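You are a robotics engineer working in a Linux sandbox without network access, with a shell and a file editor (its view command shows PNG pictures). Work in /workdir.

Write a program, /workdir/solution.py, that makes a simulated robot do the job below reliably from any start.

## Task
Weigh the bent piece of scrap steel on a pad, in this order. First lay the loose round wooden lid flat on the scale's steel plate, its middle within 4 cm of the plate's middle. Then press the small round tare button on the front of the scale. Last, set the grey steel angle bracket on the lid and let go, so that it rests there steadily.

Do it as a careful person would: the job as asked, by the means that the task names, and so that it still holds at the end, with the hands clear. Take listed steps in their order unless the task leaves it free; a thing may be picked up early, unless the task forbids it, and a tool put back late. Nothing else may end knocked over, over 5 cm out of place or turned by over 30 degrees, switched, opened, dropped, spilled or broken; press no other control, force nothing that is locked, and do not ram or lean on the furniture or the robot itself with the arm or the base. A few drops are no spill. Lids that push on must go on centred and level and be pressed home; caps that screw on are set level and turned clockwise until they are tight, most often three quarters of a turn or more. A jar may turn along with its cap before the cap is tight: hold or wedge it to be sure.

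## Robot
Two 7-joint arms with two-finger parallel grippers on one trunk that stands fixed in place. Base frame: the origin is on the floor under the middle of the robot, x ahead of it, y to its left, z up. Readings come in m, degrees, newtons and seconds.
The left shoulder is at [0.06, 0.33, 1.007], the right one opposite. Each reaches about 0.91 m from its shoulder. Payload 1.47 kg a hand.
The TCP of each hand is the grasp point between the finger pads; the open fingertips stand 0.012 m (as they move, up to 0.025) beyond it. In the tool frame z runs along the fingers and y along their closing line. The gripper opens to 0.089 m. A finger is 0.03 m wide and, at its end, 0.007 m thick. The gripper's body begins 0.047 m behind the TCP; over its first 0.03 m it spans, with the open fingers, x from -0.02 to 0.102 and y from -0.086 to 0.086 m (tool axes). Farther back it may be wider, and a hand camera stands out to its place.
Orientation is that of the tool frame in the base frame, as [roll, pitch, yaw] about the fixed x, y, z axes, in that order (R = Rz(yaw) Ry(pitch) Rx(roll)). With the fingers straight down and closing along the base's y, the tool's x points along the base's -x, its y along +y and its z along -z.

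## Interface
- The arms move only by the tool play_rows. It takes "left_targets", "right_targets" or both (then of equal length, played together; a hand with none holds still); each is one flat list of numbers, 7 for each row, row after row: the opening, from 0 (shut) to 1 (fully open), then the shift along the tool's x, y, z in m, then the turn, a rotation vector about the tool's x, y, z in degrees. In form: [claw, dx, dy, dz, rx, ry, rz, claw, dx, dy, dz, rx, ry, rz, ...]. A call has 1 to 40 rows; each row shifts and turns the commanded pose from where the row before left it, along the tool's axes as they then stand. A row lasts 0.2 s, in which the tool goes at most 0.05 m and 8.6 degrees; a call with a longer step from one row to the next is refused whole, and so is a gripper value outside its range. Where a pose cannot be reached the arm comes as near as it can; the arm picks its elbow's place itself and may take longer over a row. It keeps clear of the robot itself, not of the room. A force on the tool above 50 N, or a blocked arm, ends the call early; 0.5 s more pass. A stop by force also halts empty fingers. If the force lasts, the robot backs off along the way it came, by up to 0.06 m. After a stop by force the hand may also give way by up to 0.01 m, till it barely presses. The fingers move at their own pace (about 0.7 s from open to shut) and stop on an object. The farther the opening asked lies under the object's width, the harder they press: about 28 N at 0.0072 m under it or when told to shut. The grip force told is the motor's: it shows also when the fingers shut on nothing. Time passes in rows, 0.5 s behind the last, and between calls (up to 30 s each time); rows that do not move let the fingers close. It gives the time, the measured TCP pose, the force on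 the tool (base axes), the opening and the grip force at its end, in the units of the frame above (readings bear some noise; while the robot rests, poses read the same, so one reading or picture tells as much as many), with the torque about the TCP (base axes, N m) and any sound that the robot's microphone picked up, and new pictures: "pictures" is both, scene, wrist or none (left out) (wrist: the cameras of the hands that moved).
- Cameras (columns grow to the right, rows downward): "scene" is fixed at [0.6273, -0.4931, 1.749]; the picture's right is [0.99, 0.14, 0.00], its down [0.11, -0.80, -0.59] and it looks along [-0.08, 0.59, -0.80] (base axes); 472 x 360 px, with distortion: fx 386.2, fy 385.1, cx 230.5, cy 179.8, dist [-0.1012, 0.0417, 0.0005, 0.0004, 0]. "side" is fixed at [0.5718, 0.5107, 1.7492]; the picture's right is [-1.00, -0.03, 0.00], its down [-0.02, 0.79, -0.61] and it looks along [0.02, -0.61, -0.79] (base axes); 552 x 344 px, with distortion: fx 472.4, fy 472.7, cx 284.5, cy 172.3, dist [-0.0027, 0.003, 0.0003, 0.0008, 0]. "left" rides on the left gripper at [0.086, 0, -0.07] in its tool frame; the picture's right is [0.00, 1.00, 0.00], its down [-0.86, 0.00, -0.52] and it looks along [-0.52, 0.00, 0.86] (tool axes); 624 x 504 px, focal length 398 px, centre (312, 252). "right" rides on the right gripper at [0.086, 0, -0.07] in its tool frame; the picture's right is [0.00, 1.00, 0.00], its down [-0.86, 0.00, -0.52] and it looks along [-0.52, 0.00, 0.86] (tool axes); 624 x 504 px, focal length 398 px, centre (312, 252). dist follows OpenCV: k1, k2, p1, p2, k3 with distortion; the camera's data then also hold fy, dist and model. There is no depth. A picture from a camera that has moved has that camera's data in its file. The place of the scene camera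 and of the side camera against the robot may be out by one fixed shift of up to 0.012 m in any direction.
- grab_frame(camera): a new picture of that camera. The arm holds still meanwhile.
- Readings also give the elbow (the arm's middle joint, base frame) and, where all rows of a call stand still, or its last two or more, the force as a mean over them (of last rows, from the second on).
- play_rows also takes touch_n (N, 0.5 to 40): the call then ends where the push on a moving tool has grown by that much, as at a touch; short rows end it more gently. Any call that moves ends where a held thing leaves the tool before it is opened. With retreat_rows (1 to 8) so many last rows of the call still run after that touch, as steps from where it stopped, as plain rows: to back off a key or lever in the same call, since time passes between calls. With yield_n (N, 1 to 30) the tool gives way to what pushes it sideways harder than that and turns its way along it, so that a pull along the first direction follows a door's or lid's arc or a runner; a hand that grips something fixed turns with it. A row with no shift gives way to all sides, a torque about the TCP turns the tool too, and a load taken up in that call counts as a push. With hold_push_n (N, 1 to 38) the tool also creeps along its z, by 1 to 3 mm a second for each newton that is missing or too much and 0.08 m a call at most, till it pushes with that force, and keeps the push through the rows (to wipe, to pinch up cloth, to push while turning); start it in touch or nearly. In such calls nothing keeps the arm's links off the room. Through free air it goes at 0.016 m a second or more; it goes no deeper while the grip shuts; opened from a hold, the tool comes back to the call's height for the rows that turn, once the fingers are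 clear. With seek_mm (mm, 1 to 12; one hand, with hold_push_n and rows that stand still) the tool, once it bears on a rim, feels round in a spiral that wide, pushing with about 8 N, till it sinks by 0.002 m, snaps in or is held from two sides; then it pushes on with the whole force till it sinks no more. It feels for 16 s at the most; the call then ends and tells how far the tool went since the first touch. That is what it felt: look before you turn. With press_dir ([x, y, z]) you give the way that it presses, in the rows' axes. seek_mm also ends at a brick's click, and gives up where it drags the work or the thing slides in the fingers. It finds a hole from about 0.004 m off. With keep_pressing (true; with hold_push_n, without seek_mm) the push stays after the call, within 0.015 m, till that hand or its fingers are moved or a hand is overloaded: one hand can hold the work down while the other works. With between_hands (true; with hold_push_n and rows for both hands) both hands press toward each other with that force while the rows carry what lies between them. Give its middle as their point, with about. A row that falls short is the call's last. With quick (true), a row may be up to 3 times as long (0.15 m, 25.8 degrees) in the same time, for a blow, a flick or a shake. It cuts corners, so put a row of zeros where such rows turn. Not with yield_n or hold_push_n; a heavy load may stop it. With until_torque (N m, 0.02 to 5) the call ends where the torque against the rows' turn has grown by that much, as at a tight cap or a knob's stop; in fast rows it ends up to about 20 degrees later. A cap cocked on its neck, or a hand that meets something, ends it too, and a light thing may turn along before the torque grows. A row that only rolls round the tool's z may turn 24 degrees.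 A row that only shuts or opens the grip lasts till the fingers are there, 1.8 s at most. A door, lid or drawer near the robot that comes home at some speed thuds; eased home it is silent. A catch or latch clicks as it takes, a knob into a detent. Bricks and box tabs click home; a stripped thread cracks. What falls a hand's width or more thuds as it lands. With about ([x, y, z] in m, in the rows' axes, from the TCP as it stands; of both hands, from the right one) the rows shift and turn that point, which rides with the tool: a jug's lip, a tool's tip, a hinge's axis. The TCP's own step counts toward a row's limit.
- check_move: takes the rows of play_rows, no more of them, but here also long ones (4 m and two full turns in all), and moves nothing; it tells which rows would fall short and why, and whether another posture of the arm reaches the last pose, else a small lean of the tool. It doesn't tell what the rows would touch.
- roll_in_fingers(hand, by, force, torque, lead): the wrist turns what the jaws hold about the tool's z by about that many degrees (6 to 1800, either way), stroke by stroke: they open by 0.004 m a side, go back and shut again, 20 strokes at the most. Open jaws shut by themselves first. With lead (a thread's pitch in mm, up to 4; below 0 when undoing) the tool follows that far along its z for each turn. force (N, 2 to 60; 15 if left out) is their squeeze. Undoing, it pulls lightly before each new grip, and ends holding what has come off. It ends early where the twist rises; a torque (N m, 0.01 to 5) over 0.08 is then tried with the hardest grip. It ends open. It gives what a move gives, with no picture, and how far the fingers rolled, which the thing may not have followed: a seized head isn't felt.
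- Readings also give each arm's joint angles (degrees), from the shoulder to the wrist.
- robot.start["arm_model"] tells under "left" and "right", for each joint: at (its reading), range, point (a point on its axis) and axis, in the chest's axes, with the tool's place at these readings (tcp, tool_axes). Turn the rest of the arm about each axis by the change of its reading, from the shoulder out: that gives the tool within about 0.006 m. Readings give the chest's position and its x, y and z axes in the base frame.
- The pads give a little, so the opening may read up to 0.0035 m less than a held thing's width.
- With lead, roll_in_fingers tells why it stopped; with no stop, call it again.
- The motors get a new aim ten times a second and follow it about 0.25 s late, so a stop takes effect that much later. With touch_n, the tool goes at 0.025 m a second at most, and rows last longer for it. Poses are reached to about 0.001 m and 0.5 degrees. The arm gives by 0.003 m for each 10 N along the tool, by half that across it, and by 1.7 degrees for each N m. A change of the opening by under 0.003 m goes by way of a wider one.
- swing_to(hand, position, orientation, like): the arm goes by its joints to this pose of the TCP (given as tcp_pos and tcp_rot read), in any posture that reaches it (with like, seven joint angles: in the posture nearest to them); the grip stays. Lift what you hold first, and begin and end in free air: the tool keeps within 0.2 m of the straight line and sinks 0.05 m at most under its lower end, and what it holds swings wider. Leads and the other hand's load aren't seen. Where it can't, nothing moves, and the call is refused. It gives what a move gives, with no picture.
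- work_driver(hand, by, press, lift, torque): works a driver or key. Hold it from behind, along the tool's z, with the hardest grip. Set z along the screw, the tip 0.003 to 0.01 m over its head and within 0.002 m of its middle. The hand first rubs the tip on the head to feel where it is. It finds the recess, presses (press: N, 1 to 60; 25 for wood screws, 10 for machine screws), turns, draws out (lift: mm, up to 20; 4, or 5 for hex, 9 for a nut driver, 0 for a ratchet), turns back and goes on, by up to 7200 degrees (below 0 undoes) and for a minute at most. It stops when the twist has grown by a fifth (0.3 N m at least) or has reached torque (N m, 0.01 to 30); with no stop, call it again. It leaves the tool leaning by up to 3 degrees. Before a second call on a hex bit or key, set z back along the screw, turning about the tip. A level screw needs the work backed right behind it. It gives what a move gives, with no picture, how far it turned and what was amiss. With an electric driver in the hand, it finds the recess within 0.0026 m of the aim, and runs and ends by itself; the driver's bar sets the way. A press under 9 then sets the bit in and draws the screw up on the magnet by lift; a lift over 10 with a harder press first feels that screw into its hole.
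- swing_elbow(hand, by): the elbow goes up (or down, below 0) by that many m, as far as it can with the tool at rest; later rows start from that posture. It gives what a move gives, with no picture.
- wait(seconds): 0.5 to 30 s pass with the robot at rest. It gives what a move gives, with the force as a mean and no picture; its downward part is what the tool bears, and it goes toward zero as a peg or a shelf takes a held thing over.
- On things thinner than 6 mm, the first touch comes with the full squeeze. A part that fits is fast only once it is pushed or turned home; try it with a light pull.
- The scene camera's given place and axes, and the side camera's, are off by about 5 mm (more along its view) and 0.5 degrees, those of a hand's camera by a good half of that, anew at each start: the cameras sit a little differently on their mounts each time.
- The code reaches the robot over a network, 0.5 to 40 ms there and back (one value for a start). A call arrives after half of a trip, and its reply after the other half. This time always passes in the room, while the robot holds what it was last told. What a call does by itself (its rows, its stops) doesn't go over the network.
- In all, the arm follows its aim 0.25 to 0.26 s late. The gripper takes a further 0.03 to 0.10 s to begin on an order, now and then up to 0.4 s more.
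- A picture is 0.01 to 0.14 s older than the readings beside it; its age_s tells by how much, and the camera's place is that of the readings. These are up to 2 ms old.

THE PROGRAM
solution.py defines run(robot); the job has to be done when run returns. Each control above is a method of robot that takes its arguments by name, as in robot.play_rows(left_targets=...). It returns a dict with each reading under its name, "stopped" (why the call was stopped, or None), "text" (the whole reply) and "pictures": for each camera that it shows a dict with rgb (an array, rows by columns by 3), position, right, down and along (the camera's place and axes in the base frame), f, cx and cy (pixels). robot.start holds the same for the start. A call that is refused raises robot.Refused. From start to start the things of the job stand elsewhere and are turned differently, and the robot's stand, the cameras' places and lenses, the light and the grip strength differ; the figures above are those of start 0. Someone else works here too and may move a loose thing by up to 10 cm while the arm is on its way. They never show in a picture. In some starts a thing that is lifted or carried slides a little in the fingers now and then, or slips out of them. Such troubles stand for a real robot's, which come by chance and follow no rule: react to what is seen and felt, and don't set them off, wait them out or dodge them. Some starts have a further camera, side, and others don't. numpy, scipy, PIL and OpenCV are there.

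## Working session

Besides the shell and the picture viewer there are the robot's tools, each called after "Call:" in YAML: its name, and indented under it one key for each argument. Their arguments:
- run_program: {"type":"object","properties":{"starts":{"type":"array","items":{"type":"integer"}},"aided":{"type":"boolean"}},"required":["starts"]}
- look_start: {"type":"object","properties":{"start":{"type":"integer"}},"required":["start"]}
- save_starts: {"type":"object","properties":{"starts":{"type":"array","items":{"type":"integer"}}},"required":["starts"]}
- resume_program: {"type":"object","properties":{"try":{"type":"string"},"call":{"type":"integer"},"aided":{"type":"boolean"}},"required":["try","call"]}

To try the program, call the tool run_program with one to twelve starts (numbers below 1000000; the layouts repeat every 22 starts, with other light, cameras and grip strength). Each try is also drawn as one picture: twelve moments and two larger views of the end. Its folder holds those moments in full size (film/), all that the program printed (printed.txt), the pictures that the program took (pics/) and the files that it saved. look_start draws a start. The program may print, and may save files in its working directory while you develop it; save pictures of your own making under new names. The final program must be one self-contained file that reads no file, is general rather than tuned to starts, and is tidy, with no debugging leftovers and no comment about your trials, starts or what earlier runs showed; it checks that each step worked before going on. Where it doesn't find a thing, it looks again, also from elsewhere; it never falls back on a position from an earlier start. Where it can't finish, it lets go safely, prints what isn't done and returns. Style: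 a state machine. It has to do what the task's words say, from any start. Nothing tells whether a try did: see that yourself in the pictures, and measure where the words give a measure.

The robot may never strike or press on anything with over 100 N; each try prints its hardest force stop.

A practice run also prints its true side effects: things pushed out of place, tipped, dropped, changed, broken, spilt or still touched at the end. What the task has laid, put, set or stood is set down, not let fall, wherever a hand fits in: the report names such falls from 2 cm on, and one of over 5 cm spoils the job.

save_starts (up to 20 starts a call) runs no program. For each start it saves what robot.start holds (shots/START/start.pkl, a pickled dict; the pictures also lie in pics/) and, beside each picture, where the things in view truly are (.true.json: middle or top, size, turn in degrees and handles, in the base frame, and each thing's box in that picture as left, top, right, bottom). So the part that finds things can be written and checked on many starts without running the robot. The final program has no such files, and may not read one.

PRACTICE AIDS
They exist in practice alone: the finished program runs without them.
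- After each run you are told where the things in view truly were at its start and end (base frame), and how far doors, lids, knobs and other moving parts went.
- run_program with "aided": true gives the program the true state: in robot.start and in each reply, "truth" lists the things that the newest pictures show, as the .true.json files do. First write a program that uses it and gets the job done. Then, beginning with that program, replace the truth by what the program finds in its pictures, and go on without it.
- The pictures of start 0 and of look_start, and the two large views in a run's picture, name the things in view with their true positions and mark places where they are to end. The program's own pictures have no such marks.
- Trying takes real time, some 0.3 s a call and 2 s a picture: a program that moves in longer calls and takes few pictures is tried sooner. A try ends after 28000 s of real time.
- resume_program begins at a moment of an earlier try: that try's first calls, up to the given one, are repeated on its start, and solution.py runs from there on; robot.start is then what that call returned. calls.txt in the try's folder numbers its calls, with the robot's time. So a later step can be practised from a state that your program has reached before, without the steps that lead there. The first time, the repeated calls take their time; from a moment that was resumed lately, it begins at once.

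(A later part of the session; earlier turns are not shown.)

View /workdir/dev/m.png

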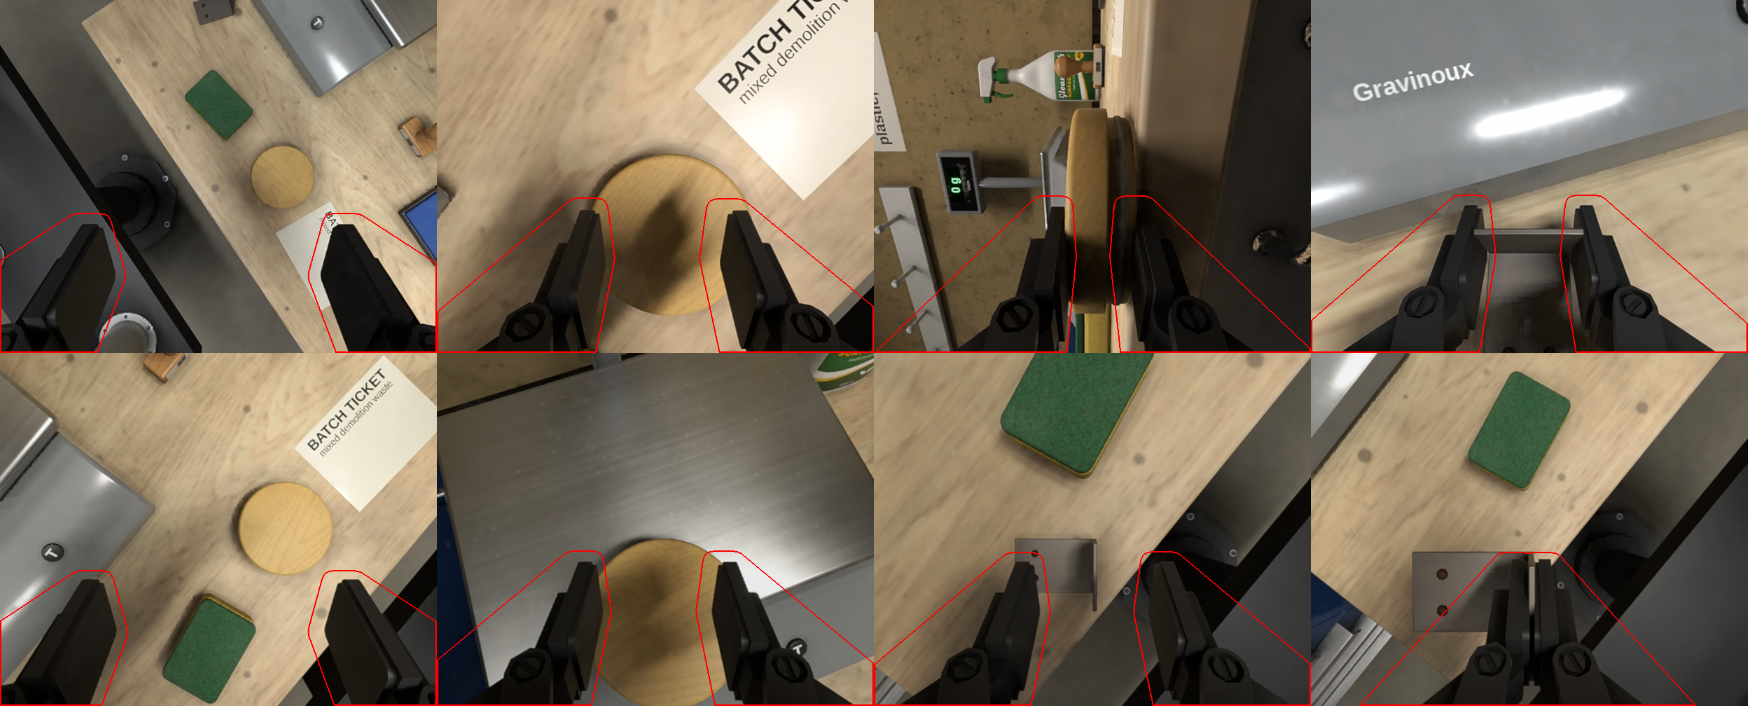

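```bash
cd /workdir/dev; ls -la . parts data; wc -l parts/*.py aided.py; cat parts/10_head.py parts/15_bracket.py parts/20_room.py
```

```text
.:
total 10164
drwxr-xr-x 4 agent agent    4096 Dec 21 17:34 .
drwxr-xr-x 7 agent agent    4096 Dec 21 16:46 ..
-rw-r--r-- 1 agent agent    3913 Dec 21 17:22 aided.py
-rw-r--r-- 1 agent agent     653 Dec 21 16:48 c1.py
-rw-r--r-- 1 agent agent     606 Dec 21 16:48 c2.py
-rw-r--r-- 1 agent agent     947 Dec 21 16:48 c3.py
-rw-r--r-- 1 agent agent     292 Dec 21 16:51 c4.py
-rw-r--r-- 1 agent agent 1237853 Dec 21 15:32 c_br.png
-rw-r--r-- 1 agent agent 1336737 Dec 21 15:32 c_lid.png
drwxr-xr-x 2 agent agent    4096 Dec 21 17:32 data
-rw-r--r-- 1 agent agent     938 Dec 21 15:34 e1.py
-rw-r--r-- 1 agent agent     887 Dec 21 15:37 e2.py
-rw-r--r-- 1 agent agent     460 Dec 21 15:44 e3.py
-rw-r--r-- 1 agent agent    6161 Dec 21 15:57 e4.py
-rw-r--r-- 1 agent agent     666 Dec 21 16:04 e5.py
-rw-r--r-- 1 agent agent    1248 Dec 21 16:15 e6.py
-rw-r--r-- 1 agent agent     730 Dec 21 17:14 e7.py
-rw-r--r-- 1 agent agent    1470 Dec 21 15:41 kin.py
-rw-r--r-- 1 agent agent    2458 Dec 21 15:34 lib0.py
-rw-r--r-- 1 agent agent 1617254 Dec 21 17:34 m.png
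-rw-r--r-- 1 agent agent 3059930 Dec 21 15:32 m_scene.png
-rw-r--r-- 1 agent agent 3003380 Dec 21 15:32 m_side.png
-rw-r--r-- 1 agent agent     647 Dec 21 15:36 mont.py
-rw-r--r-- 1 agent agent    1309 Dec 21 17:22 o1.txt
-rw-r--r-- 1 agent agent    1520 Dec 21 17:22 o2.txt
-rw-r--r-- 1 agent agent     993 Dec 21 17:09 off.py
drwxr-xr-x 2 agent agent    4096 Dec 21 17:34 parts
-rw-r--r-- 1 agent agent     500 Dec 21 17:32 sheet.py
-rw-r--r-- 1 agent agent     616 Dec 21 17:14 spy.py
-rw-r--r-- 1 agent agent     616 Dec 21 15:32 summ.py
-rw-r--r-- 1 agent agent     436 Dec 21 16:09 t2.py
-rw-r--r-- 1 agent agent     819 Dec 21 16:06 t3.py
-rw-r--r-- 1 agent agent     412 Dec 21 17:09 t4.py
-rw-r--r-- 1 agent agent     966 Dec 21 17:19 t5.py
-rw-r--r-- 1 agent agent    1145 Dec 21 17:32 t6.py
-rw-r--r-- 1 agent agent     725 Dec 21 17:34 t7.py
-rw-r--r-- 1 agent agent    2054 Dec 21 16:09 t_plan.py
-rw-r--r-- 1 agent agent    1963 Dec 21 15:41 util.py

data:
total 337580
drwxr-xr-x 2 agent agent     4096 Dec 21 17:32 .
drwxr-xr-x 4 agent agent     4096 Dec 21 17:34 ..
-rw-r--r-- 1 agent agent 13608324 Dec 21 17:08 011_start2.pkl
-rw-r--r-- 1 agent agent 19848743 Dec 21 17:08 012_start110.pkl
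-rw-r--r-- 1 agent agent 13920743 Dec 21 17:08 012_start111.pkl
-rw-r--r-- 1 agent agent 12915630 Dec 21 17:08 012_start112.pkl
-rw-r--r-- 1 agent agent 12857652 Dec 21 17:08 012_start113.pkl
-rw-r--r-- 1 agent agent 20008079 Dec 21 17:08 012_start114.pkl
-rw-r--r-- 1 agent agent 19157093 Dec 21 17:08 012_start115.pkl
-rw-r--r-- 1 agent agent 13717708 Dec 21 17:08 012_start116.pkl
-rw-r--r-- 1 agent agent 13290851 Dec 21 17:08 012_start117.pkl
-rw-r--r-- 1 agent agent 19615897 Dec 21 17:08 012_start118.pkl
-rw-r--r-- 1 agent agent 19680778 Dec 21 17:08 012_start119.pkl
-rw-r--r-- 1 agent agent 17663080 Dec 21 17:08 012_start120.pkl
-rw-r--r-- 1 agent agent 13152891 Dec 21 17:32 016_start121.pkl
-rw-r--r-- 1 agent agent 12204786 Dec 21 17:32 016_start122.pkl
-rw-r--r-- 1 agent agent 12054845 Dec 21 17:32 016_start123.pkl
-rw-r--r-- 1 agent agent 12244049 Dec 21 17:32 016_start124.pkl
-rw-r--r-- 1 agent agent 12696950 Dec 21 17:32 016_start125.pkl
-rw-r--r-- 1 agent agent 13286906 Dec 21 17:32 016_start126.pkl
-rw-r--r-- 1 agent agent 11961033 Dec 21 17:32 016_start127.pkl
-rw-r--r-- 1 agent agent 12477009 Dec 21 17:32 016_start128.pkl
-rw-r--r-- 1 agent agent 12043627 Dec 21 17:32 016_start129.pkl
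-rw-r--r-- 1 agent agent 12674700 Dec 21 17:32 016_start130.pkl
-rw-r--r-- 1 agent agent 12251422 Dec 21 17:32 016_start131.pkl
-rw-r--r-- 1 agent agent 12282366 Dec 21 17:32 016_start141.pkl

parts:
total 68
drwxr-xr-x 2 agent agent  4096 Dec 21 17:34 .
drwxr-xr-x 4 agent agent  4096 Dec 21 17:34 ..
-rw-r--r-- 1 agent agent  3988 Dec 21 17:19 10_head.py
-rw-r--r-- 1 agent agent  1569 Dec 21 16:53 15_bracket.py
-rw-r--r-- 1 agent agent  3505 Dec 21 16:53 20_room.py
-rw-r--r-- 1 agent agent 17236 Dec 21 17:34 30_arm.py
-rw-r--r-- 1 agent agent  7227 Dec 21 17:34 40_view.py
-rw-r--r-- 1 agent agent 18964 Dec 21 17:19 50_job.py
  127 parts/10_head.py
   46 parts/15_bracket.py
   67 parts/20_room.py
  312 parts/30_arm.py
  142 parts/40_view.py
  418 parts/50_job.py
   69 aided.py
 1181 total
"""Weigh the steel bracket on the wooden lid: lid on the plate, tare, bracket on the lid.

The lid is wider than the jaws open. It is therefore slid until it overhangs the bench's edge,
pinched there by its two faces, laid on the plate's front edge and slid to the plate's middle.
"""
from collections import Counter
from dataclasses import dataclass, field
from functools import cached_property
from itertools import product

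import cv2
import numpy as np
from scipy import ndimage, optimize
from scipy.spatial.transform import Rotation

UP = np.array([0.0, 0.0, 1.0])

# Sizes of the things (m). The scale's frame has its origin in the middle of the plate's top,
# x from its front to its back, y to the left and z up.
LID_RADIUS, LID_HEIGHT, LID_RIM = 0.05, 0.025, 0.014
PLATE_DEPTH, PLATE_WIDTH, PLATE_HEIGHT = 0.24, 0.32, 0.105
PANEL_FRONT, PANEL_WIDTH = -0.202, 0.296
PANEL_SLOPE = 30.7
PANEL_NORMAL = np.array([-np.sin(np.radians(PANEL_SLOPE)), 0.0, np.cos(np.radians(PANEL_SLOPE))])
BUTTON = np.array([-0.165, -0.06, -0.0395])
BUTTON_RADIUS = 0.008
LONG_LEG, SHORT_LEG, BRACKET_WIDTH, SHEET = 0.06, 0.045, 0.04, 0.002

# The gripper (m).
FULL_OPENING, FINGER_WIDTH, FINGER_END = 0.0886, 0.03, 0.007
CAMERA_PLACE, CAMERA_TILT = np.array([0.086, 0.0, -0.07]), 31.2


class Setback(Exception):
    """A step did not go as intended; the state machine looks again and retries."""


class NoWay(Setback):
    """The planner found no free way, and nothing has moved."""


# ------------------------------------------------------------------------------------ geometry

def unit(v):
    return v / np.linalg.norm(v)


def flat(v):
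    return np.array([v[0], v[1], 0.0])


def at_height(p, z):
    return np.array([p[0], p[1], z])


def direction(heading):
    return np.array([np.cos(np.radians(heading)), np.sin(np.radians(heading)), 0.0])


def heading_of(v):
    return float(np.degrees(np.arctan2(v[1], v[0])))


def wrap(angle):
    return (angle + 180.0) % 360.0 - 180.0


def turn(axis, angle):
    return Rotation.from_rotvec(np.radians(angle) * np.asarray(axis, float)).as_matrix()


def angle_between(first, second):
    return float(np.degrees(Rotation.from_matrix(first.T @ second).magnitude()))


def tool_axes(heading, tilt, roll=0.0):
    """Fingers tilted from straight down toward the heading; at roll 0 the camera is on top."""
    return turn(UP, heading) @ turn([0, 1, 0], -tilt) @ np.diag([1.0, -1.0, -1.0]) @ turn(UP, roll)


def tip_reach(opening):
    """How far the fingertips stand beyond the TCP."""
    return float(np.interp(opening, [0, 0.025, 0.045, 0.065, FULL_OPENING],
                           [0.0235, 0.025, 0.024, 0.020, 0.012]))


def tip_drop(axes, opening):
    """How far the lowest corner of the fingertips lies under the TCP."""
    return (-tip_reach(opening) * axes[2, 2] + FINGER_WIDTH / 2 * abs(axes[2, 0])
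            + (opening / 2 + FINGER_END) * abs(axes[2, 1]))


def solid_distance(*faces):
    """Distance from a convex solid, given the signed distances from its faces."""
    faces = np.stack(faces)
    return np.where(faces.max(0) > 0, np.linalg.norm(np.maximum(faces, 0), axis=0), faces.max(0))


@dataclass
class Frame:
    origin: np.ndarray
    axes: np.ndarray

    def to_base(self, points):
        return np.asarray(points) @ self.axes.T + self.origin

    def to_local(self, points):
        return (np.asarray(points) - self.origin) @ self.axes

    def compose(self, other):
        return Frame(self.to_base(other.origin), self.axes @ other.axes)

    def shifted(self, offset):
        return Frame(self.origin + offset, self.axes)

    def withdrawn(self, height):
        """A hand's pose raised by that height and, as far as its fingers slant, drawn back."""
        return self.shifted(height * (UP - 0.7 * flat(self.axes[:, 2])))

    @property
    def heading(self):
        return heading_of(self.axes[:, 0])


def level_frame(origin, heading):
    return Frame(np.asarray(origin, float), turn(UP, heading))



# --------------------------------------------------------------------------------- the bracket

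@dataclass(frozen=True, eq=False)
class Rest:
    """One way in which the bracket can lie, in a level frame under its middle.

    The corners are, for each of its two sides, the long leg's end, the fold and the short leg's end.
    A grasp is (middle between the fingertips' lowest edges, heading of the closing line, width held).
    """
    corners: np.ndarray
    grasps: tuple


def upright_rest(profile, grasps):
    return Rest(np.array([[(x, y, z) for x, z in profile] for y in (-BRACKET_WIDTH / 2, BRACKET_WIDTH / 2)]), grasps)


def standing_rest(lying, standing):
    end = lying / 2
    return upright_rest([(-end, 0), (end, 0), (end, standing)],
                        (((end - SHEET / 2, 0, 0.01), 0, SHEET), ((end - 0.006, 0, 0.008), 90, BRACKET_WIDTH)))


def tent_rest():
    span = np.hypot(LONG_LEG, SHORT_LEG)
    ridge = LONG_LEG ** 2 / span - span / 2
    return upright_rest([(-span / 2, 0), (ridge, LONG_LEG * SHORT_LEG / span), (span / 2, 0)],
                        (((ridge - 0.004, 0, 0.008), 90, BRACKET_WIDTH),))


def sideways_rest(side):
    x, y = LONG_LEG / 2, side * SHORT_LEG / 2
    corners = np.array([[(-x, y, z), (x, y, z), (x, -y, z)] for z in (0, BRACKET_WIDTH)])
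    return Rest(corners, (((-0.008, y, 0.01), 90, SHEET),))


RESTS = (standing_rest(LONG_LEG, SHORT_LEG), standing_rest(SHORT_LEG, LONG_LEG), tent_rest(),
         sideways_rest(1), sideways_rest(-1))


@dataclass
class Bracket:
    frame: Frame
    rest: Rest

# ------------------------------------------------------------------------------------ the room

class Room:
    """What has been seen of the bench, the scale and the other things on the bench."""

    LOW_THINGS = 0.035
    HEIGHT_BY_DEPTH = ([0.17, 0.19, 0.26, 0.28], [LOW_THINGS, 0.1, 0.1, 0.28])

    def __init__(self):
        self.edge = None      # frame on the bench's front edge, x pointing into the bench
        self.scale = None
        self.clutter = None   # map of the distance from the things that are not to be touched
        self.posts = []       # (foot, radius, height) of the lid or the bracket, where they are in the way

    @property
    def top(self):
        return self.edge.origin[2]

    def clutter_gap(self, points):
        """Distance from the loose things; those at the back of the bench are taken to be tall."""
        gap = np.full(points.shape[:-1], 1.0)
        if self.clutter is not None:
            height = np.interp(self.edge.to_local(points)[..., 0], *self.HEIGHT_BY_DEPTH)
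            gap = solid_distance(self.clutter.sample(points), points[..., 2] - self.top - height)
        for foot, radius, height in self.posts:
            aside = np.linalg.norm(points[..., :2] - foot[:2], axis=-1) - radius
            gap = np.minimum(gap, solid_distance(aside, points[..., 2] - foot[2] - height))
        return gap

    def scale_gap(self, points):
        local = self.scale.to_local(points)
        x, y, z = np.moveaxis(local, -1, 0)
        plate = solid_distance(abs(x) - PLATE_DEPTH / 2, abs(y) - PLATE_WIDTH / 2, z)
        panel = solid_distance(PANEL_FRONT - x, x, abs(y) - PANEL_WIDTH / 2, z, (local - BUTTON) @ PANEL_NORMAL + 0.003)
        button = np.linalg.norm(local - BUTTON, axis=-1) - BUTTON_RADIUS - 0.004
        display = solid_distance(0.1 - x, abs(y) - 0.11, z - 0.33)
        return np.minimum.reduce([plate, panel, button, display])

    def gap(self, points, wary=False):
        """Distance from everything; when wary, the whole bench counts as covered with low things."""
        x, _, z = np.moveaxis(self.edge.to_local(points), -1, 0)
        gaps = [solid_distance(-x, z), self.clutter_gap(points)]
        if wary:
            gaps.append(solid_distance(0.02 - x, z - self.LOW_THINGS))
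        if self.scale is not None:
            back = self.edge.to_local(self.scale.to_base([0.18, 0, 0]))[0]
            gaps += [self.scale_gap(points), back - x]
        return np.minimum.reduce(gaps)


    def lane(self, start, goal):
        """The corners of a short way over the bench on which the lid touches nothing; or None."""
        steps = np.arange(-0.16, 0.161, 0.01)
        corners = (start + goal) / 2 + np.array(list(product(steps, steps, [0])))
        corners = corners[self.edge.to_local(corners)[:, 0] > self.edge.to_local(goal)[0]]
        corners = np.vstack([(start + goal) / 2, corners])
        ways = np.concatenate([np.linspace(start, corners, 20), np.linspace(corners, goal, 20)])
        gaps = np.minimum(self.clutter_gap(ways), self.scale_gap(ways)) - LID_RADIUS
        least = gaps.min(0) - min(gaps[0, 0], 0)
        cost = (np.linalg.norm(np.diff(ways, axis=0), axis=2).sum(0)
                + np.clip(1 - gaps / 0.02, 0, None).mean(0) * 0.15 + 0.01 * (np.arange(len(corners)) > 0))
        cost[least < -0.002] = np.inf
        best = cost.argmin()
        if np.isinf(cost[best]) or gaps[-1, 0] < 0.004:
            return None
        return [start, corners[best], goal] if best else [start, goal]
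```

```bash
cd /workdir/dev; cat parts/30_arm.py parts/40_view.py
```

```text
# ------------------------------------------------------------------------------ arms and routes

def hand_balls(opening):
    """Balls (x, y, z, radius; tool frame) that cover the hand. The first eight are the fingers."""
    half, tip = opening / 2, tip_reach(opening)
    bulge = np.interp(opening, [0, 0.025, 0.045, FULL_OPENING], [0.053, 0.063, 0.071, 0.086])
    bulge_z = np.interp(opening, [0, 0.045, FULL_OPENING], [-0.042, -0.05, -0.068])
    balls = [(x, s * (half + 0.005), tip - back, 0.006)
             for x, s, back in product((-0.01, 0.01), (-1, 1), (0.006, 0.025))]
    for s in (-1, 1):
        balls += [(0, s * (half + 0.004), tip - 0.045, 0.014), (0, s * (bulge - 0.009), bulge_z, 0.01),
                  (0.012, s * 0.04, -0.057, 0.012), (-0.012, s * 0.04, -0.057, 0.012),
                  (0, s * 0.022, -0.09, 0.032), (0, s * 0.012, -0.13, 0.039),
                  (-0.039, s * 0.012, -0.092, 0.018), (-0.039, s * 0.012, -0.107, 0.018)]
    balls += [(0, 0, -0.068, 0.025), (0, 0, -0.165, 0.05), (0, 0, -0.21, 0.04), (0, 0, -0.255, 0.045),
              (0.094, 0, -0.079, 0.023), (0.06, 0, -0.105, 0.014)]
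    return np.array(balls)


class Arm:
    """One arm: its kinematics, on batches of postures, and its moves."""

    LINK_RADII = np.array([0.085, 0.075, 0.065, 0.065, 0.06, 0.055, 0.05, 0.05, 0.055, 0.045, 0.045])

    def __init__(self, robot, side, readings):
        self.robot, self.side, self.readings = robot, side, readings
        model = robot.start["arm_model"][side]
        chest = Frame(np.array(readings["chest position"]), np.array(readings["chest axes"]).T)
        self.model_at = np.radians(model["at"])
        self.low, self.high = np.radians(model["range"]).T
        self.model_points = chest.to_base(model["point"])
        self.model_joints = np.array([unit(chest.axes @ axis) for axis in model["axis"]])
        self.model_tcp = chest.to_base(model["tcp"])
        self.model_axes = Rotation.from_matrix(chest.axes @ np.array(model["tool_axes"]).T).as_matrix()
        self.shoulder = self.model_points[1]
        self.aim = self.pose
        self.grip = self.opening if self.read("grasp_force") < 3 else 0.0

    def read(self, name):
        return np.array(self.readings[f"{self.side}_{name}"], float)

    @property
    def pose(self):
        return Frame(self.read("tcp_pos"),
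                     Rotation.from_euler("xyz", self.read("tcp_rot"), degrees=True).as_matrix())

    @property
    def posture(self):
        return np.radians(self.read("joint angles"))

    @property
    def opening(self):
        return float(self.read("opening"))

    def forward(self, postures):
        """TCP, tool axes, joint points and joint axes of each posture."""
        rotation = np.tile(np.eye(3), (len(postures), 1, 1))
        shift = np.zeros((len(postures), 3))
        points, joints = [], []
        for point, joint, angle in zip(self.model_points, self.model_joints, (postures - self.model_at).T):
            points.append(rotation @ point + shift)
            joints.append(rotation @ joint)
            cross, angle = np.cross(np.eye(3), joint), angle[:, None, None]
            rotation = rotation @ (np.eye(3) + np.sin(angle) * cross + (1 - np.cos(angle)) * (cross @ cross))
            shift = points[-1] - rotation @ point
        return (rotation @ self.model_tcp + shift, rotation @ self.model_axes,
                np.stack(points, 1), np.stack(joints, 1))

    def inverse(self, postures, origins, axes, rounds):
        """Least-motion steps toward the poses, as the robot takes them; also the error left."""
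        for left in range(rounds, -1, -1):
            tcp, tool, points, joints = self.forward(postures)
            twist = Rotation.from_matrix(axes @ tool.transpose(0, 2, 1)).as_rotvec()
            error = np.hstack([origins - tcp, 0.25 * twist])
            if left:
                jt = np.concatenate([np.cross(joints, tcp[:, None] - points), 0.25 * joints], 2)
                step = (jt @ np.linalg.solve(jt.transpose(0, 2, 1) @ jt + 1e-4 * np.eye(6), error[..., None]))[..., 0]
                step /= np.maximum(1, 2 * np.abs(step).max(1, keepdims=True))
                postures = np.clip(postures + step, self.low, self.high)
        return postures, np.linalg.norm(error, axis=1)

    def outline(self, postures, opening):
        """Centres of the balls round the links, then the centres and radii of those round the hand."""
        tcp, tool, points, joints = self.forward(postures)
        shoulder, elbow, wrist = points[:, 1], points[:, 3], points[:, 5]
        forearm = joints[:, 4] * np.sum((elbow - wrist) * joints[:, 4], 1, keepdims=True)
        links = [shoulder, (shoulder + elbow) / 2] + [elbow + side * joints[:, 3] for side in (-0.05, 0.05)]
        links += [wrist + share * forearm for share in (0.85, 0.65, 0.45, 0.25, 0.0)]
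        links += [wrist + side * joints[:, 5] for side in (-0.05, 0.05)]
        balls = hand_balls(opening)
        return np.stack(links, 1), tcp[:, None] + balls[:, :3] @ tool.transpose(0, 2, 1), balls[:, 3]

    def rows_to(self, start, goal, step, spin):
        """Rows along a straight line, with a gentle start and stop where there are several."""
        shift = goal.origin - start.origin
        twist = Rotation.from_matrix(start.axes.T @ goal.axes).as_rotvec()
        count = int(np.ceil(max(np.linalg.norm(shift) / step, np.degrees(np.linalg.norm(twist)) / spin, 1e-6)))
        shares = np.array([1.0] if count == 1 else [0.35, 0.65] + [1.0] * (count - 2) + [0.65, 0.35])
        shares /= shares.sum()
        rows = []
        for share, done in zip(shares, np.cumsum(shares) - shares):
            axes = start.axes @ Rotation.from_rotvec(twist * done).as_matrix()
            rows.append([self.grip / FULL_OPENING, *(axes.T @ shift * share), *np.degrees(twist * share)])
        return rows

    def play(self, rows, **options):
        """Plays rows in as few calls as possible; gives the reason of a stop, or None."""
        for first in range(0, len(rows), 40):
            values = np.array(rows[first:first + 40], float)
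            values[:, 0] = values[:, 0].clip(0, 1)
            self.readings.update(self.robot.play_rows(**{f"{self.side}_targets": values.ravel().tolist()}, **options))
            if self.readings["stopped"]:
                self.aim = self.pose
                return self.readings["stopped"]
        return None

    def move(self, *goals, step=0.03, spin=6.0):
        """Goes through poses in free air."""
        rows = []
        for start, goal in zip((self.aim, *goals), goals):
            rows += self.rows_to(start, goal, step, spin)
        self.aim = goals[-1]
        stop = self.play(rows)
        if stop:
            raise Setback(f"the {self.side} arm was stopped: {stop}")
        if np.linalg.norm(self.pose.origin - self.aim.origin) > 0.006 or angle_between(self.pose.axes, self.aim.axes) > 3:
            self.aim = self.pose
            raise Setback(f"the {self.side} arm fell short of its aim")

    def shift(self, offset, step=0.02):
        self.move(Frame(self.aim.origin + offset, self.aim.axes), step=step)

    def feel(self, offset, force, step=0.003):
        """Shifts slowly until the push grows by that force; tells whether it did."""
        goal = Frame(self.aim.origin + offset, self.aim.axes)
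        rows = self.rows_to(self.aim, goal, step, 6.0)
        self.aim = goal
        return self.play(rows, touch_n=force) is not None

    def drag(self, points, force=6.0):
        """Keeps pressing downward while the TCP passes over these points, then lifts off."""
        stops = [Frame(at_height(point, self.aim.origin[2]), self.aim.axes) for point in points]
        rows = [[self.grip / FULL_OPENING, 0, 0, 0, 0, 0, 0]] * 4
        for start, goal in zip((self.aim, *stops), stops):
            rows += self.rows_to(start, goal, 0.006, 6.0)
        stop = self.play(rows, hold_push_n=force, press_dir=(self.aim.axes.T @ -UP).tolist())
        stop = stop or self.play(self.rows_to(self.pose, self.pose.shifted(0.025 * UP), 0.01, 6.0))
        self.aim = self.pose
        if stop:
            raise Setback(f"the {self.side} arm was stopped: {stop}")

    def set_grip(self, opening, rows=1):
        """Opens or shuts the fingers, evenly over so many rows, and lets them arrive."""
        openings = [*np.linspace(self.grip, opening, rows + 1)[1:], opening, opening]
        self.grip = opening
        self.play([[width / FULL_OPENING, 0, 0, 0, 0, 0, 0] for width in openings])

    def can_follow(self, goals):
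        """Asks the robot whether it can go through these poses from where it is."""
        rows = []
        for start, goal in zip((self.aim, *goals), goals):
            rows += self.rows_to(start, goal, 4.0, 360.0)
        values = np.array(rows, float)
        values[:, 0] = values[:, 0].clip(0, 1)
        answer = self.robot.check_move(**{f"{self.side}_targets": values.ravel().tolist()})
        return "every row is in reach" in answer["text"]

    def swing(self, posture, goal=None):
        """Goes by the joints to a posture, in stretches that keep the tool near a straight line."""
        start = self.posture
        for count in range(1, 9):
            tcp = self.forward(np.linspace(start, posture, 2 * count + 1))[0]
            bow = tcp[1::2] - (tcp[:-1:2] + tcp[2::2]) / 2
            if np.linalg.norm(bow, axis=1).max() < 0.09 and bow[:, 2].min() > -0.03:
                break
        stops = np.linspace(start, posture, count + 1)[1:]
        poses = [Frame(*pose) for pose in zip(*self.forward(stops)[:2])]
        for like, pose in zip(stops, poses[:-1] + [goal or poses[-1]]):
            angles = Rotation.from_matrix(pose.axes).as_euler("xyz", degrees=True)
            self.readings.update(self.robot.swing_to(hand=self.side, position=pose.origin.tolist(),
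                                                     orientation=angles.tolist(), like=np.degrees(like).tolist()))
            self.aim = pose
            if self.readings["stopped"]:
                self.aim = self.pose
                raise Setback(f"the {self.side} arm was stopped: {self.readings['stopped']}")

    @cached_property
    def parked(self):
        """The posture in which the arm is high up, to its side and out of the other's way."""
        outward = np.sign(self.shoulder[1])
        origin = self.shoulder + [0.2, 0.2 * outward, 0.32]
        seed = np.radians([[-45.0, -20, 0, 65, 0, 115, 0]])
        return self.inverse(seed, origin, tool_axes(45 * outward, 0), 40)[0][0]

    @cached_property
    def parked_balls(self):
        links, hand, _ = self.outline(self.parked[None], FULL_OPENING)
        return [*zip(links[0, :9], self.LINK_RADII), (hand[0, -6], 0.11), (hand[0, -4], 0.06)]


@dataclass
class Route:
    """Poses that one hand goes through; the first is in free air and is reached by a swing."""
    arm: Arm
    poses: list
    opening: float
    cost: float = 0.0
    notes: dict = field(default_factory=dict)


class Planner:
    """Finds the route and the posture that keep best clear of the room, the robot and the joints' ends."""

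    SEEDS = np.radians(list(product((-110, -40, 40, 110), (-45, 35), (-70, 0, 70), [110], (-90, 90), [30], (-90, 90))))
    POLE, POLE_RADIUS = np.array([-0.09, 0.0]), 0.025
    HEAD, HEAD_RADIUS = np.array([-0.08, 0.0, 1.54]), 0.12
    STAND_FRONT, STAND_TOP = 0.16, 0.74

    def __init__(self, arms, room):
        self.arms, self.room = arms, room

    def room_to_spare(self, arm, postures, opening):
        """For each posture the least gap to anything, less the margin wanted there.

        Gaps round the hand count several times over, as its outline is known more closely.
        """
        links, hand, hand_radii = arm.outline(postures, opening)
        balls = np.concatenate([links[:, 1:], hand[:, 8:]], 1)
        radii = np.concatenate([arm.LINK_RADII[1:], hand_radii[8:]])
        far, far_radii = balls[:, 4:], radii[4:]
        gaps = [np.linalg.norm(balls[..., :2] - self.POLE, axis=2) - self.POLE_RADIUS - radii - 0.015,
                np.linalg.norm(balls - self.HEAD, axis=2) - self.HEAD_RADIUS - radii,
                solid_distance(balls[..., 0] - self.STAND_FRONT, balls[..., 2] - self.STAND_TOP) - radii - 0.015,
                np.linalg.norm(hand[:, 8:] - links[:, 1:2], axis=2) - hand_radii[8:] - arm.LINK_RADII[1] - 0.005]
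        for each in self.arms:
            column = np.linalg.norm(far[..., :2] - each.shoulder[:2], axis=2) - 0.065
            gaps.append(solid_distance(column, far[..., 2] - each.shoulder[2] - 0.05) - far_radii - 0.02)
            if each is not arm:
                gaps += [np.linalg.norm(balls - centre, axis=2) - radii - radius - 0.035
                         for centre, radius in each.parked_balls]
        if self.room.edge is not None:
            gaps += [self.room.gap(links[:, 2:], wary=True) - arm.LINK_RADII[2:] - 0.01,
                     3 * (self.room.gap(hand[:, 8:]) - hand_radii[8:] - 0.004),
                     4 * (self.room.clutter_gap(hand[:, :8]) - hand_radii[:8] - 0.002)]
        return np.concatenate(gaps, 1).min(1)

    def swing_path(self, arm, goal):
        """Postures to swing through to the goal, with the fingers well above the work; or None."""
        start = arm.posture
        ends = np.array([start, goal])
        lowest = arm.forward(ends)[0][:, 2].min()
        if self.room.edge is not None:
            lowest = min(lowest, self.room.top + 0.2)
        wanted = min(0.01, self.room_to_spare(arm, ends, FULL_OPENING).min() - 0.002)
        random = np.random.default_rng(0)
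        for spread in (0.0, 0.25, 0.5, 0.9):
            stops = (start + goal) / 2 + spread * random.normal(size=(200 if spread else 1, 7))
            stops = np.clip(stops, arm.low + 0.1, arm.high - 0.1)
            postures = np.concatenate([np.linspace(start, stops, 20), np.linspace(stops, goal, 20)]).reshape(-1, 7)
            tcp = arm.forward(postures)[0]
            free = (self.room_to_spare(arm, postures, FULL_OPENING) > wanted) & (tcp[:, 2] > lowest - 0.02)
            if self.room.scale is not None:
                free &= self.room.scale_gap(tcp) > 0.07
            free = free.reshape(40, -1).all(0)
            if free.any():
                length = np.linalg.norm(np.diff(tcp.reshape(40, -1, 3), axis=0), axis=2).sum(0)
                return [stops[free][length[free].argmin()], goal] if spread else [goal]
        return None

    def follow(self, arm, routes, from_here):
        """Plays the routes on the model from many postures; gives (cost, route, first posture)."""
        seeds = arm.posture[None] if from_here else np.vstack([arm.posture, self.SEEDS])
        which = np.repeat(np.arange(len(routes)), len(seeds))
        origins = np.array([[pose.origin for pose in route.poses] for route in routes])
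        axes = np.array([[pose.axes for pose in route.poses] for route in routes])
        opening = max(route.opening for route in routes)
        first, error = arm.inverse(np.tile(seeds, (len(routes), 1)), origins[which, 0], axes[which, 0], 16)
        keep = np.unique(np.column_stack([which, np.round(first / 0.5), error < 1e-3]), axis=0, return_index=True)[1]
        keep = keep[error[keep] < 1e-3]
        which, first = which[keep], first[keep]
        postures, worst = first, np.zeros(len(which))
        for leg in range(origins.shape[1] - 1):
            shift = origins[:, leg + 1] - origins[:, leg]
            twist = Rotation.from_matrix(axes[:, leg].transpose(0, 2, 1) @ axes[:, leg + 1]).as_rotvec()
            length = np.linalg.norm(shift, axis=1) + 0.25 * np.linalg.norm(twist, axis=1)
            count = int(length.max() / 0.03) + 1
            for share in np.linspace(0, 1, count + 1)[1:]:
                if not len(which):
                    return []
                moved, error = arm.inverse(postures, origins[which, leg] + share * shift[which],
                                           axes[which, leg] @ Rotation.from_rotvec(share * twist[which]).as_matrix(), 3)
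                haste = np.abs(moved - postures).max(1) / (length[which] / count + 0.002)
                slack = np.degrees(np.minimum(moved - arm.low, arm.high - moved).min(1))
                spare = self.room_to_spare(arm, moved, opening)
                strain = (np.clip(1 - spare / 0.04, 0, None) ** 2 * 3 + np.clip(1 - slack / 20, 0, None) ** 2 * 2
                          + np.clip(haste / 10 - 0.6, 0, None) ** 2)
                keep = (error < 1e-3) & (spare > 0) & (slack > 3) & (haste < 25)
                which, first, postures = which[keep], first[keep], moved[keep]
                worst = np.maximum(worst, strain)[keep]
        travel = np.abs(first - arm.posture) @ [0.15, 0.15, 0.12, 0.1, 0.08, 0.08, 0.05]
        return [(routes[index].cost + cost, routes[index], posture)
                for index, cost, posture in zip(which, worst + travel, first)]

    def rank(self, routes, from_here=False):
        ranked = []
        for arm in self.arms:
            own = [route for route in routes if route.arm is arm]
            if own:
                ranked += self.follow(arm, own, from_here)
        return sorted(ranked, key=lambda entry: entry[0])



# ------------------------------------------------------------------------------------ pictures

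BRIGHT, YELLOW, RED = range(3)


class View:
    """A hand camera's picture as brightness, yellowness and redness; NaN where the fingers hide it."""

    CONTRAST = np.array([1.0, 2.0, 3.0], np.float32)

    def __init__(self, picture, hand, opening):
        self.position = np.array(picture["position"])
        self.axes = np.array([picture[name] for name in ("right", "down", "along")]).T
        self.focal, self.centre = picture["f"], np.array([picture["cx"], picture["cy"]]) - 0.5
        rgb = np.asarray(picture["rgb"], np.float32)
        self.glare = float((rgb.min(2) > 250).mean())
        red, green, blue = np.moveaxis(np.log(cv2.GaussianBlur(rgb, (0, 0), 1.0) + 8), 2, 0)
        self.colour = np.dstack([green, (red + green) / 2 - blue, red - green])
        half, tip = opening / 2, tip_reach(opening)
        finger = [(0, tip), (0.009, tip), (0.022, tip - 0.03), (0.04, -0.04), (0, tip - 0.05)]
        for side in (-1, 1):
            corners = [(x, side * (half + out), z) for x in (-0.015, 0.015) for out, z in finger]
            self.colour[self.cover(hand.to_base(corners), 14)] = np.nan

    def project(self, points):
        local = (points - self.position) @ self.axes
        return self.focal * local[..., :2] / np.maximum(local[..., 2:], 1e-3) + self.centre

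    def cover(self, points, margin):
        """Mask of the pixels that the convex body round these points covers, with a margin (px)."""
        hull = cv2.convexHull(self.project(points).clip(-4000, 4000).astype(np.int32))
        mask = cv2.fillConvexPoly(np.zeros(self.colour.shape[:2], np.uint8), hull, 1)
        return cv2.polylines(mask, [hull], True, 1, 2 * margin + 1) > 0

    def at_pixels(self, pixels, image=None):
        image = self.colour if image is None else image
        sheet = pixels.reshape(-1, pixels.shape[-2], 2).clip(-100, 4000).astype(np.float32)
        values = cv2.remap(image, sheet, None, cv2.INTER_LINEAR, borderValue=(np.nan,) * 4)
        return values.reshape(pixels.shape[:-1] + image.shape[2:])

    def at(self, points, image=None):
        return self.at_pixels(self.project(points), image)

    def across(self, points, tangents):
        """Pixels of points on a line, and the picture's directions to the right of that line."""
        pixels = self.project(points)
        along = self.project(points + 1e-4 * tangents) - pixels
        along /= np.linalg.norm(along, axis=-1, keepdims=True) + 1e-12
        return pixels, np.stack([-along[..., 1], along[..., 0]], -1)

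    def edges(self, pixels, normals, reach, falling):
        """Offset (px) and strength of the best edge along each normal; NaN where it is hidden.

        With falling, only a fall of that channel counts as an edge, else any change of colour.
        """
        offsets = np.arange(-np.ceil(reach) - 1.5, np.ceil(reach) + 1.6, 0.5)
        sideways = normals[:, ::-1] * [1, -1]
        profile = np.mean([self.at_pixels((pixels + step * sideways)[:, None] + offsets[:, None] * normals[:, None])
                           for step in (-1.5, 0, 1.5)], 0)
        change = (profile[:, 6:] - profile[:, :-6]) * self.CONTRAST
        strength = np.linalg.norm(change, axis=2) if falling is None else -change[..., falling]
        offsets = offsets[3:-3]
        best = np.nan_to_num(strength * np.exp(-0.5 * (offsets / reach) ** 2), nan=-1).argmax(1)
        hidden = np.isnan(strength).any(1)
        return np.where(hidden, np.nan, offsets[best]), strength[np.arange(len(best)), best]


@dataclass
class Fit:
    """An outline's parameters, how many of its points were in view, and the share of those on an edge."""
    values: np.ndarray
    seen: int
    support: float


def fit_outline(views, outline, values, reaches, falling=None, faintest=0.1):
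    """Moves outline(values, camera) -> (points, tangents) onto the pictures' edges, within reaches (m)."""
    values = np.array(values, float)
    for reach in reaches:
        misses, slopes, strengths = [], [], []
        for view in views:
            points, tangents = outline(values, view.position)
            pixels, normals = view.across(points, tangents)
            per_metre = view.focal / np.linalg.norm(points.mean(0) - view.position)
            offsets, strength = view.edges(pixels, normals, max(reach * per_metre, 2.5), falling)
            moved = [view.project(outline(values + step, view.position)[0]) for step in 1e-5 * np.eye(len(values))]
            slope = np.sum((np.array(moved) - pixels) * normals, 2).T / 1e-5
            seen = ~np.isnan(offsets)
            misses.append(offsets[seen] / per_metre)
            slopes.append(slope[seen] / per_metre)
            strengths.append(strength[seen])
        miss, slope, strength = map(np.concatenate, (misses, slopes, strengths))
        if len(miss) < 8:
            return Fit(values, len(miss), 0.0)
        step = np.zeros(len(values))
        for _ in range(6):
            weight = np.clip(strength / faintest - 0.5, 0, 1) / (1 + ((miss - slope @ step) / (reach / 3)) ** 2)
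            normal = (slope.T * weight) @ slope
            step = np.linalg.solve(normal + 0.01 * np.diag((slope ** 2).sum(0) + 1e-9), (slope.T * weight) @ miss)
        values += step
    on_edge = (strength > faintest) & (np.abs(miss - slope @ step) < 0.6 * reach)
    return Fit(values, len(miss), float(on_edge.mean()))


def along_lines(lines, spacing):
    """Points along straight lines, each given by its two ends, and their directions."""
    points, tangents = [], []
    for start, end in np.asarray(lines, float):
        count = max(int(round(np.linalg.norm(end - start) / spacing)), 1)
        points.append(start + np.outer((np.arange(count) + 0.5) / count, end - start))
        tangents.append(np.tile(unit(end - start), (count, 1)))
    return np.concatenate(points), np.concatenate(tangents)


def level_grid(middle, reach, cell):
    steps = cell * np.arange(-round(reach / cell), round(reach / cell) + 1)
    return middle + np.stack(np.meshgrid(steps, steps, [0.0], indexing="ij"), -1)[:, :, 0]


def ring_steps(maps, inner, outer, count=24):
    """For each cell of the maps and each direction: the value at the inner radius less that at the outer."""
    pad = int(outer) + 1
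    padded = np.pad(maps, [(0, 0), (pad, pad), (pad, pad)], constant_values=np.nan)
    rows, columns = maps.shape[1:]

    def ring(radius, heading):
        row, column = pad + np.round(radius * direction(heading)[:2]).astype(int)
        return padded[:, row:row + rows, column:column + columns]
    return np.concatenate([ring(inner, heading) - ring(outer, heading) for heading in np.arange(count) * 360 / count])


def mean_seen(values, least, axis=0):
    """Mean of the values that are not NaN, diluted where there are fewer than the least number."""
    return np.nansum(values, axis) / np.maximum((~np.isnan(values)).sum(axis), least)


def peaks(score, count, apart):
    """Indices of the highest local maxima."""
    places = np.argwhere((score == ndimage.maximum_filter(score, apart)) & (score > 0))
    return [tuple(place) for place in places[np.argsort(-score[tuple(places.T)])[:count]]]
```

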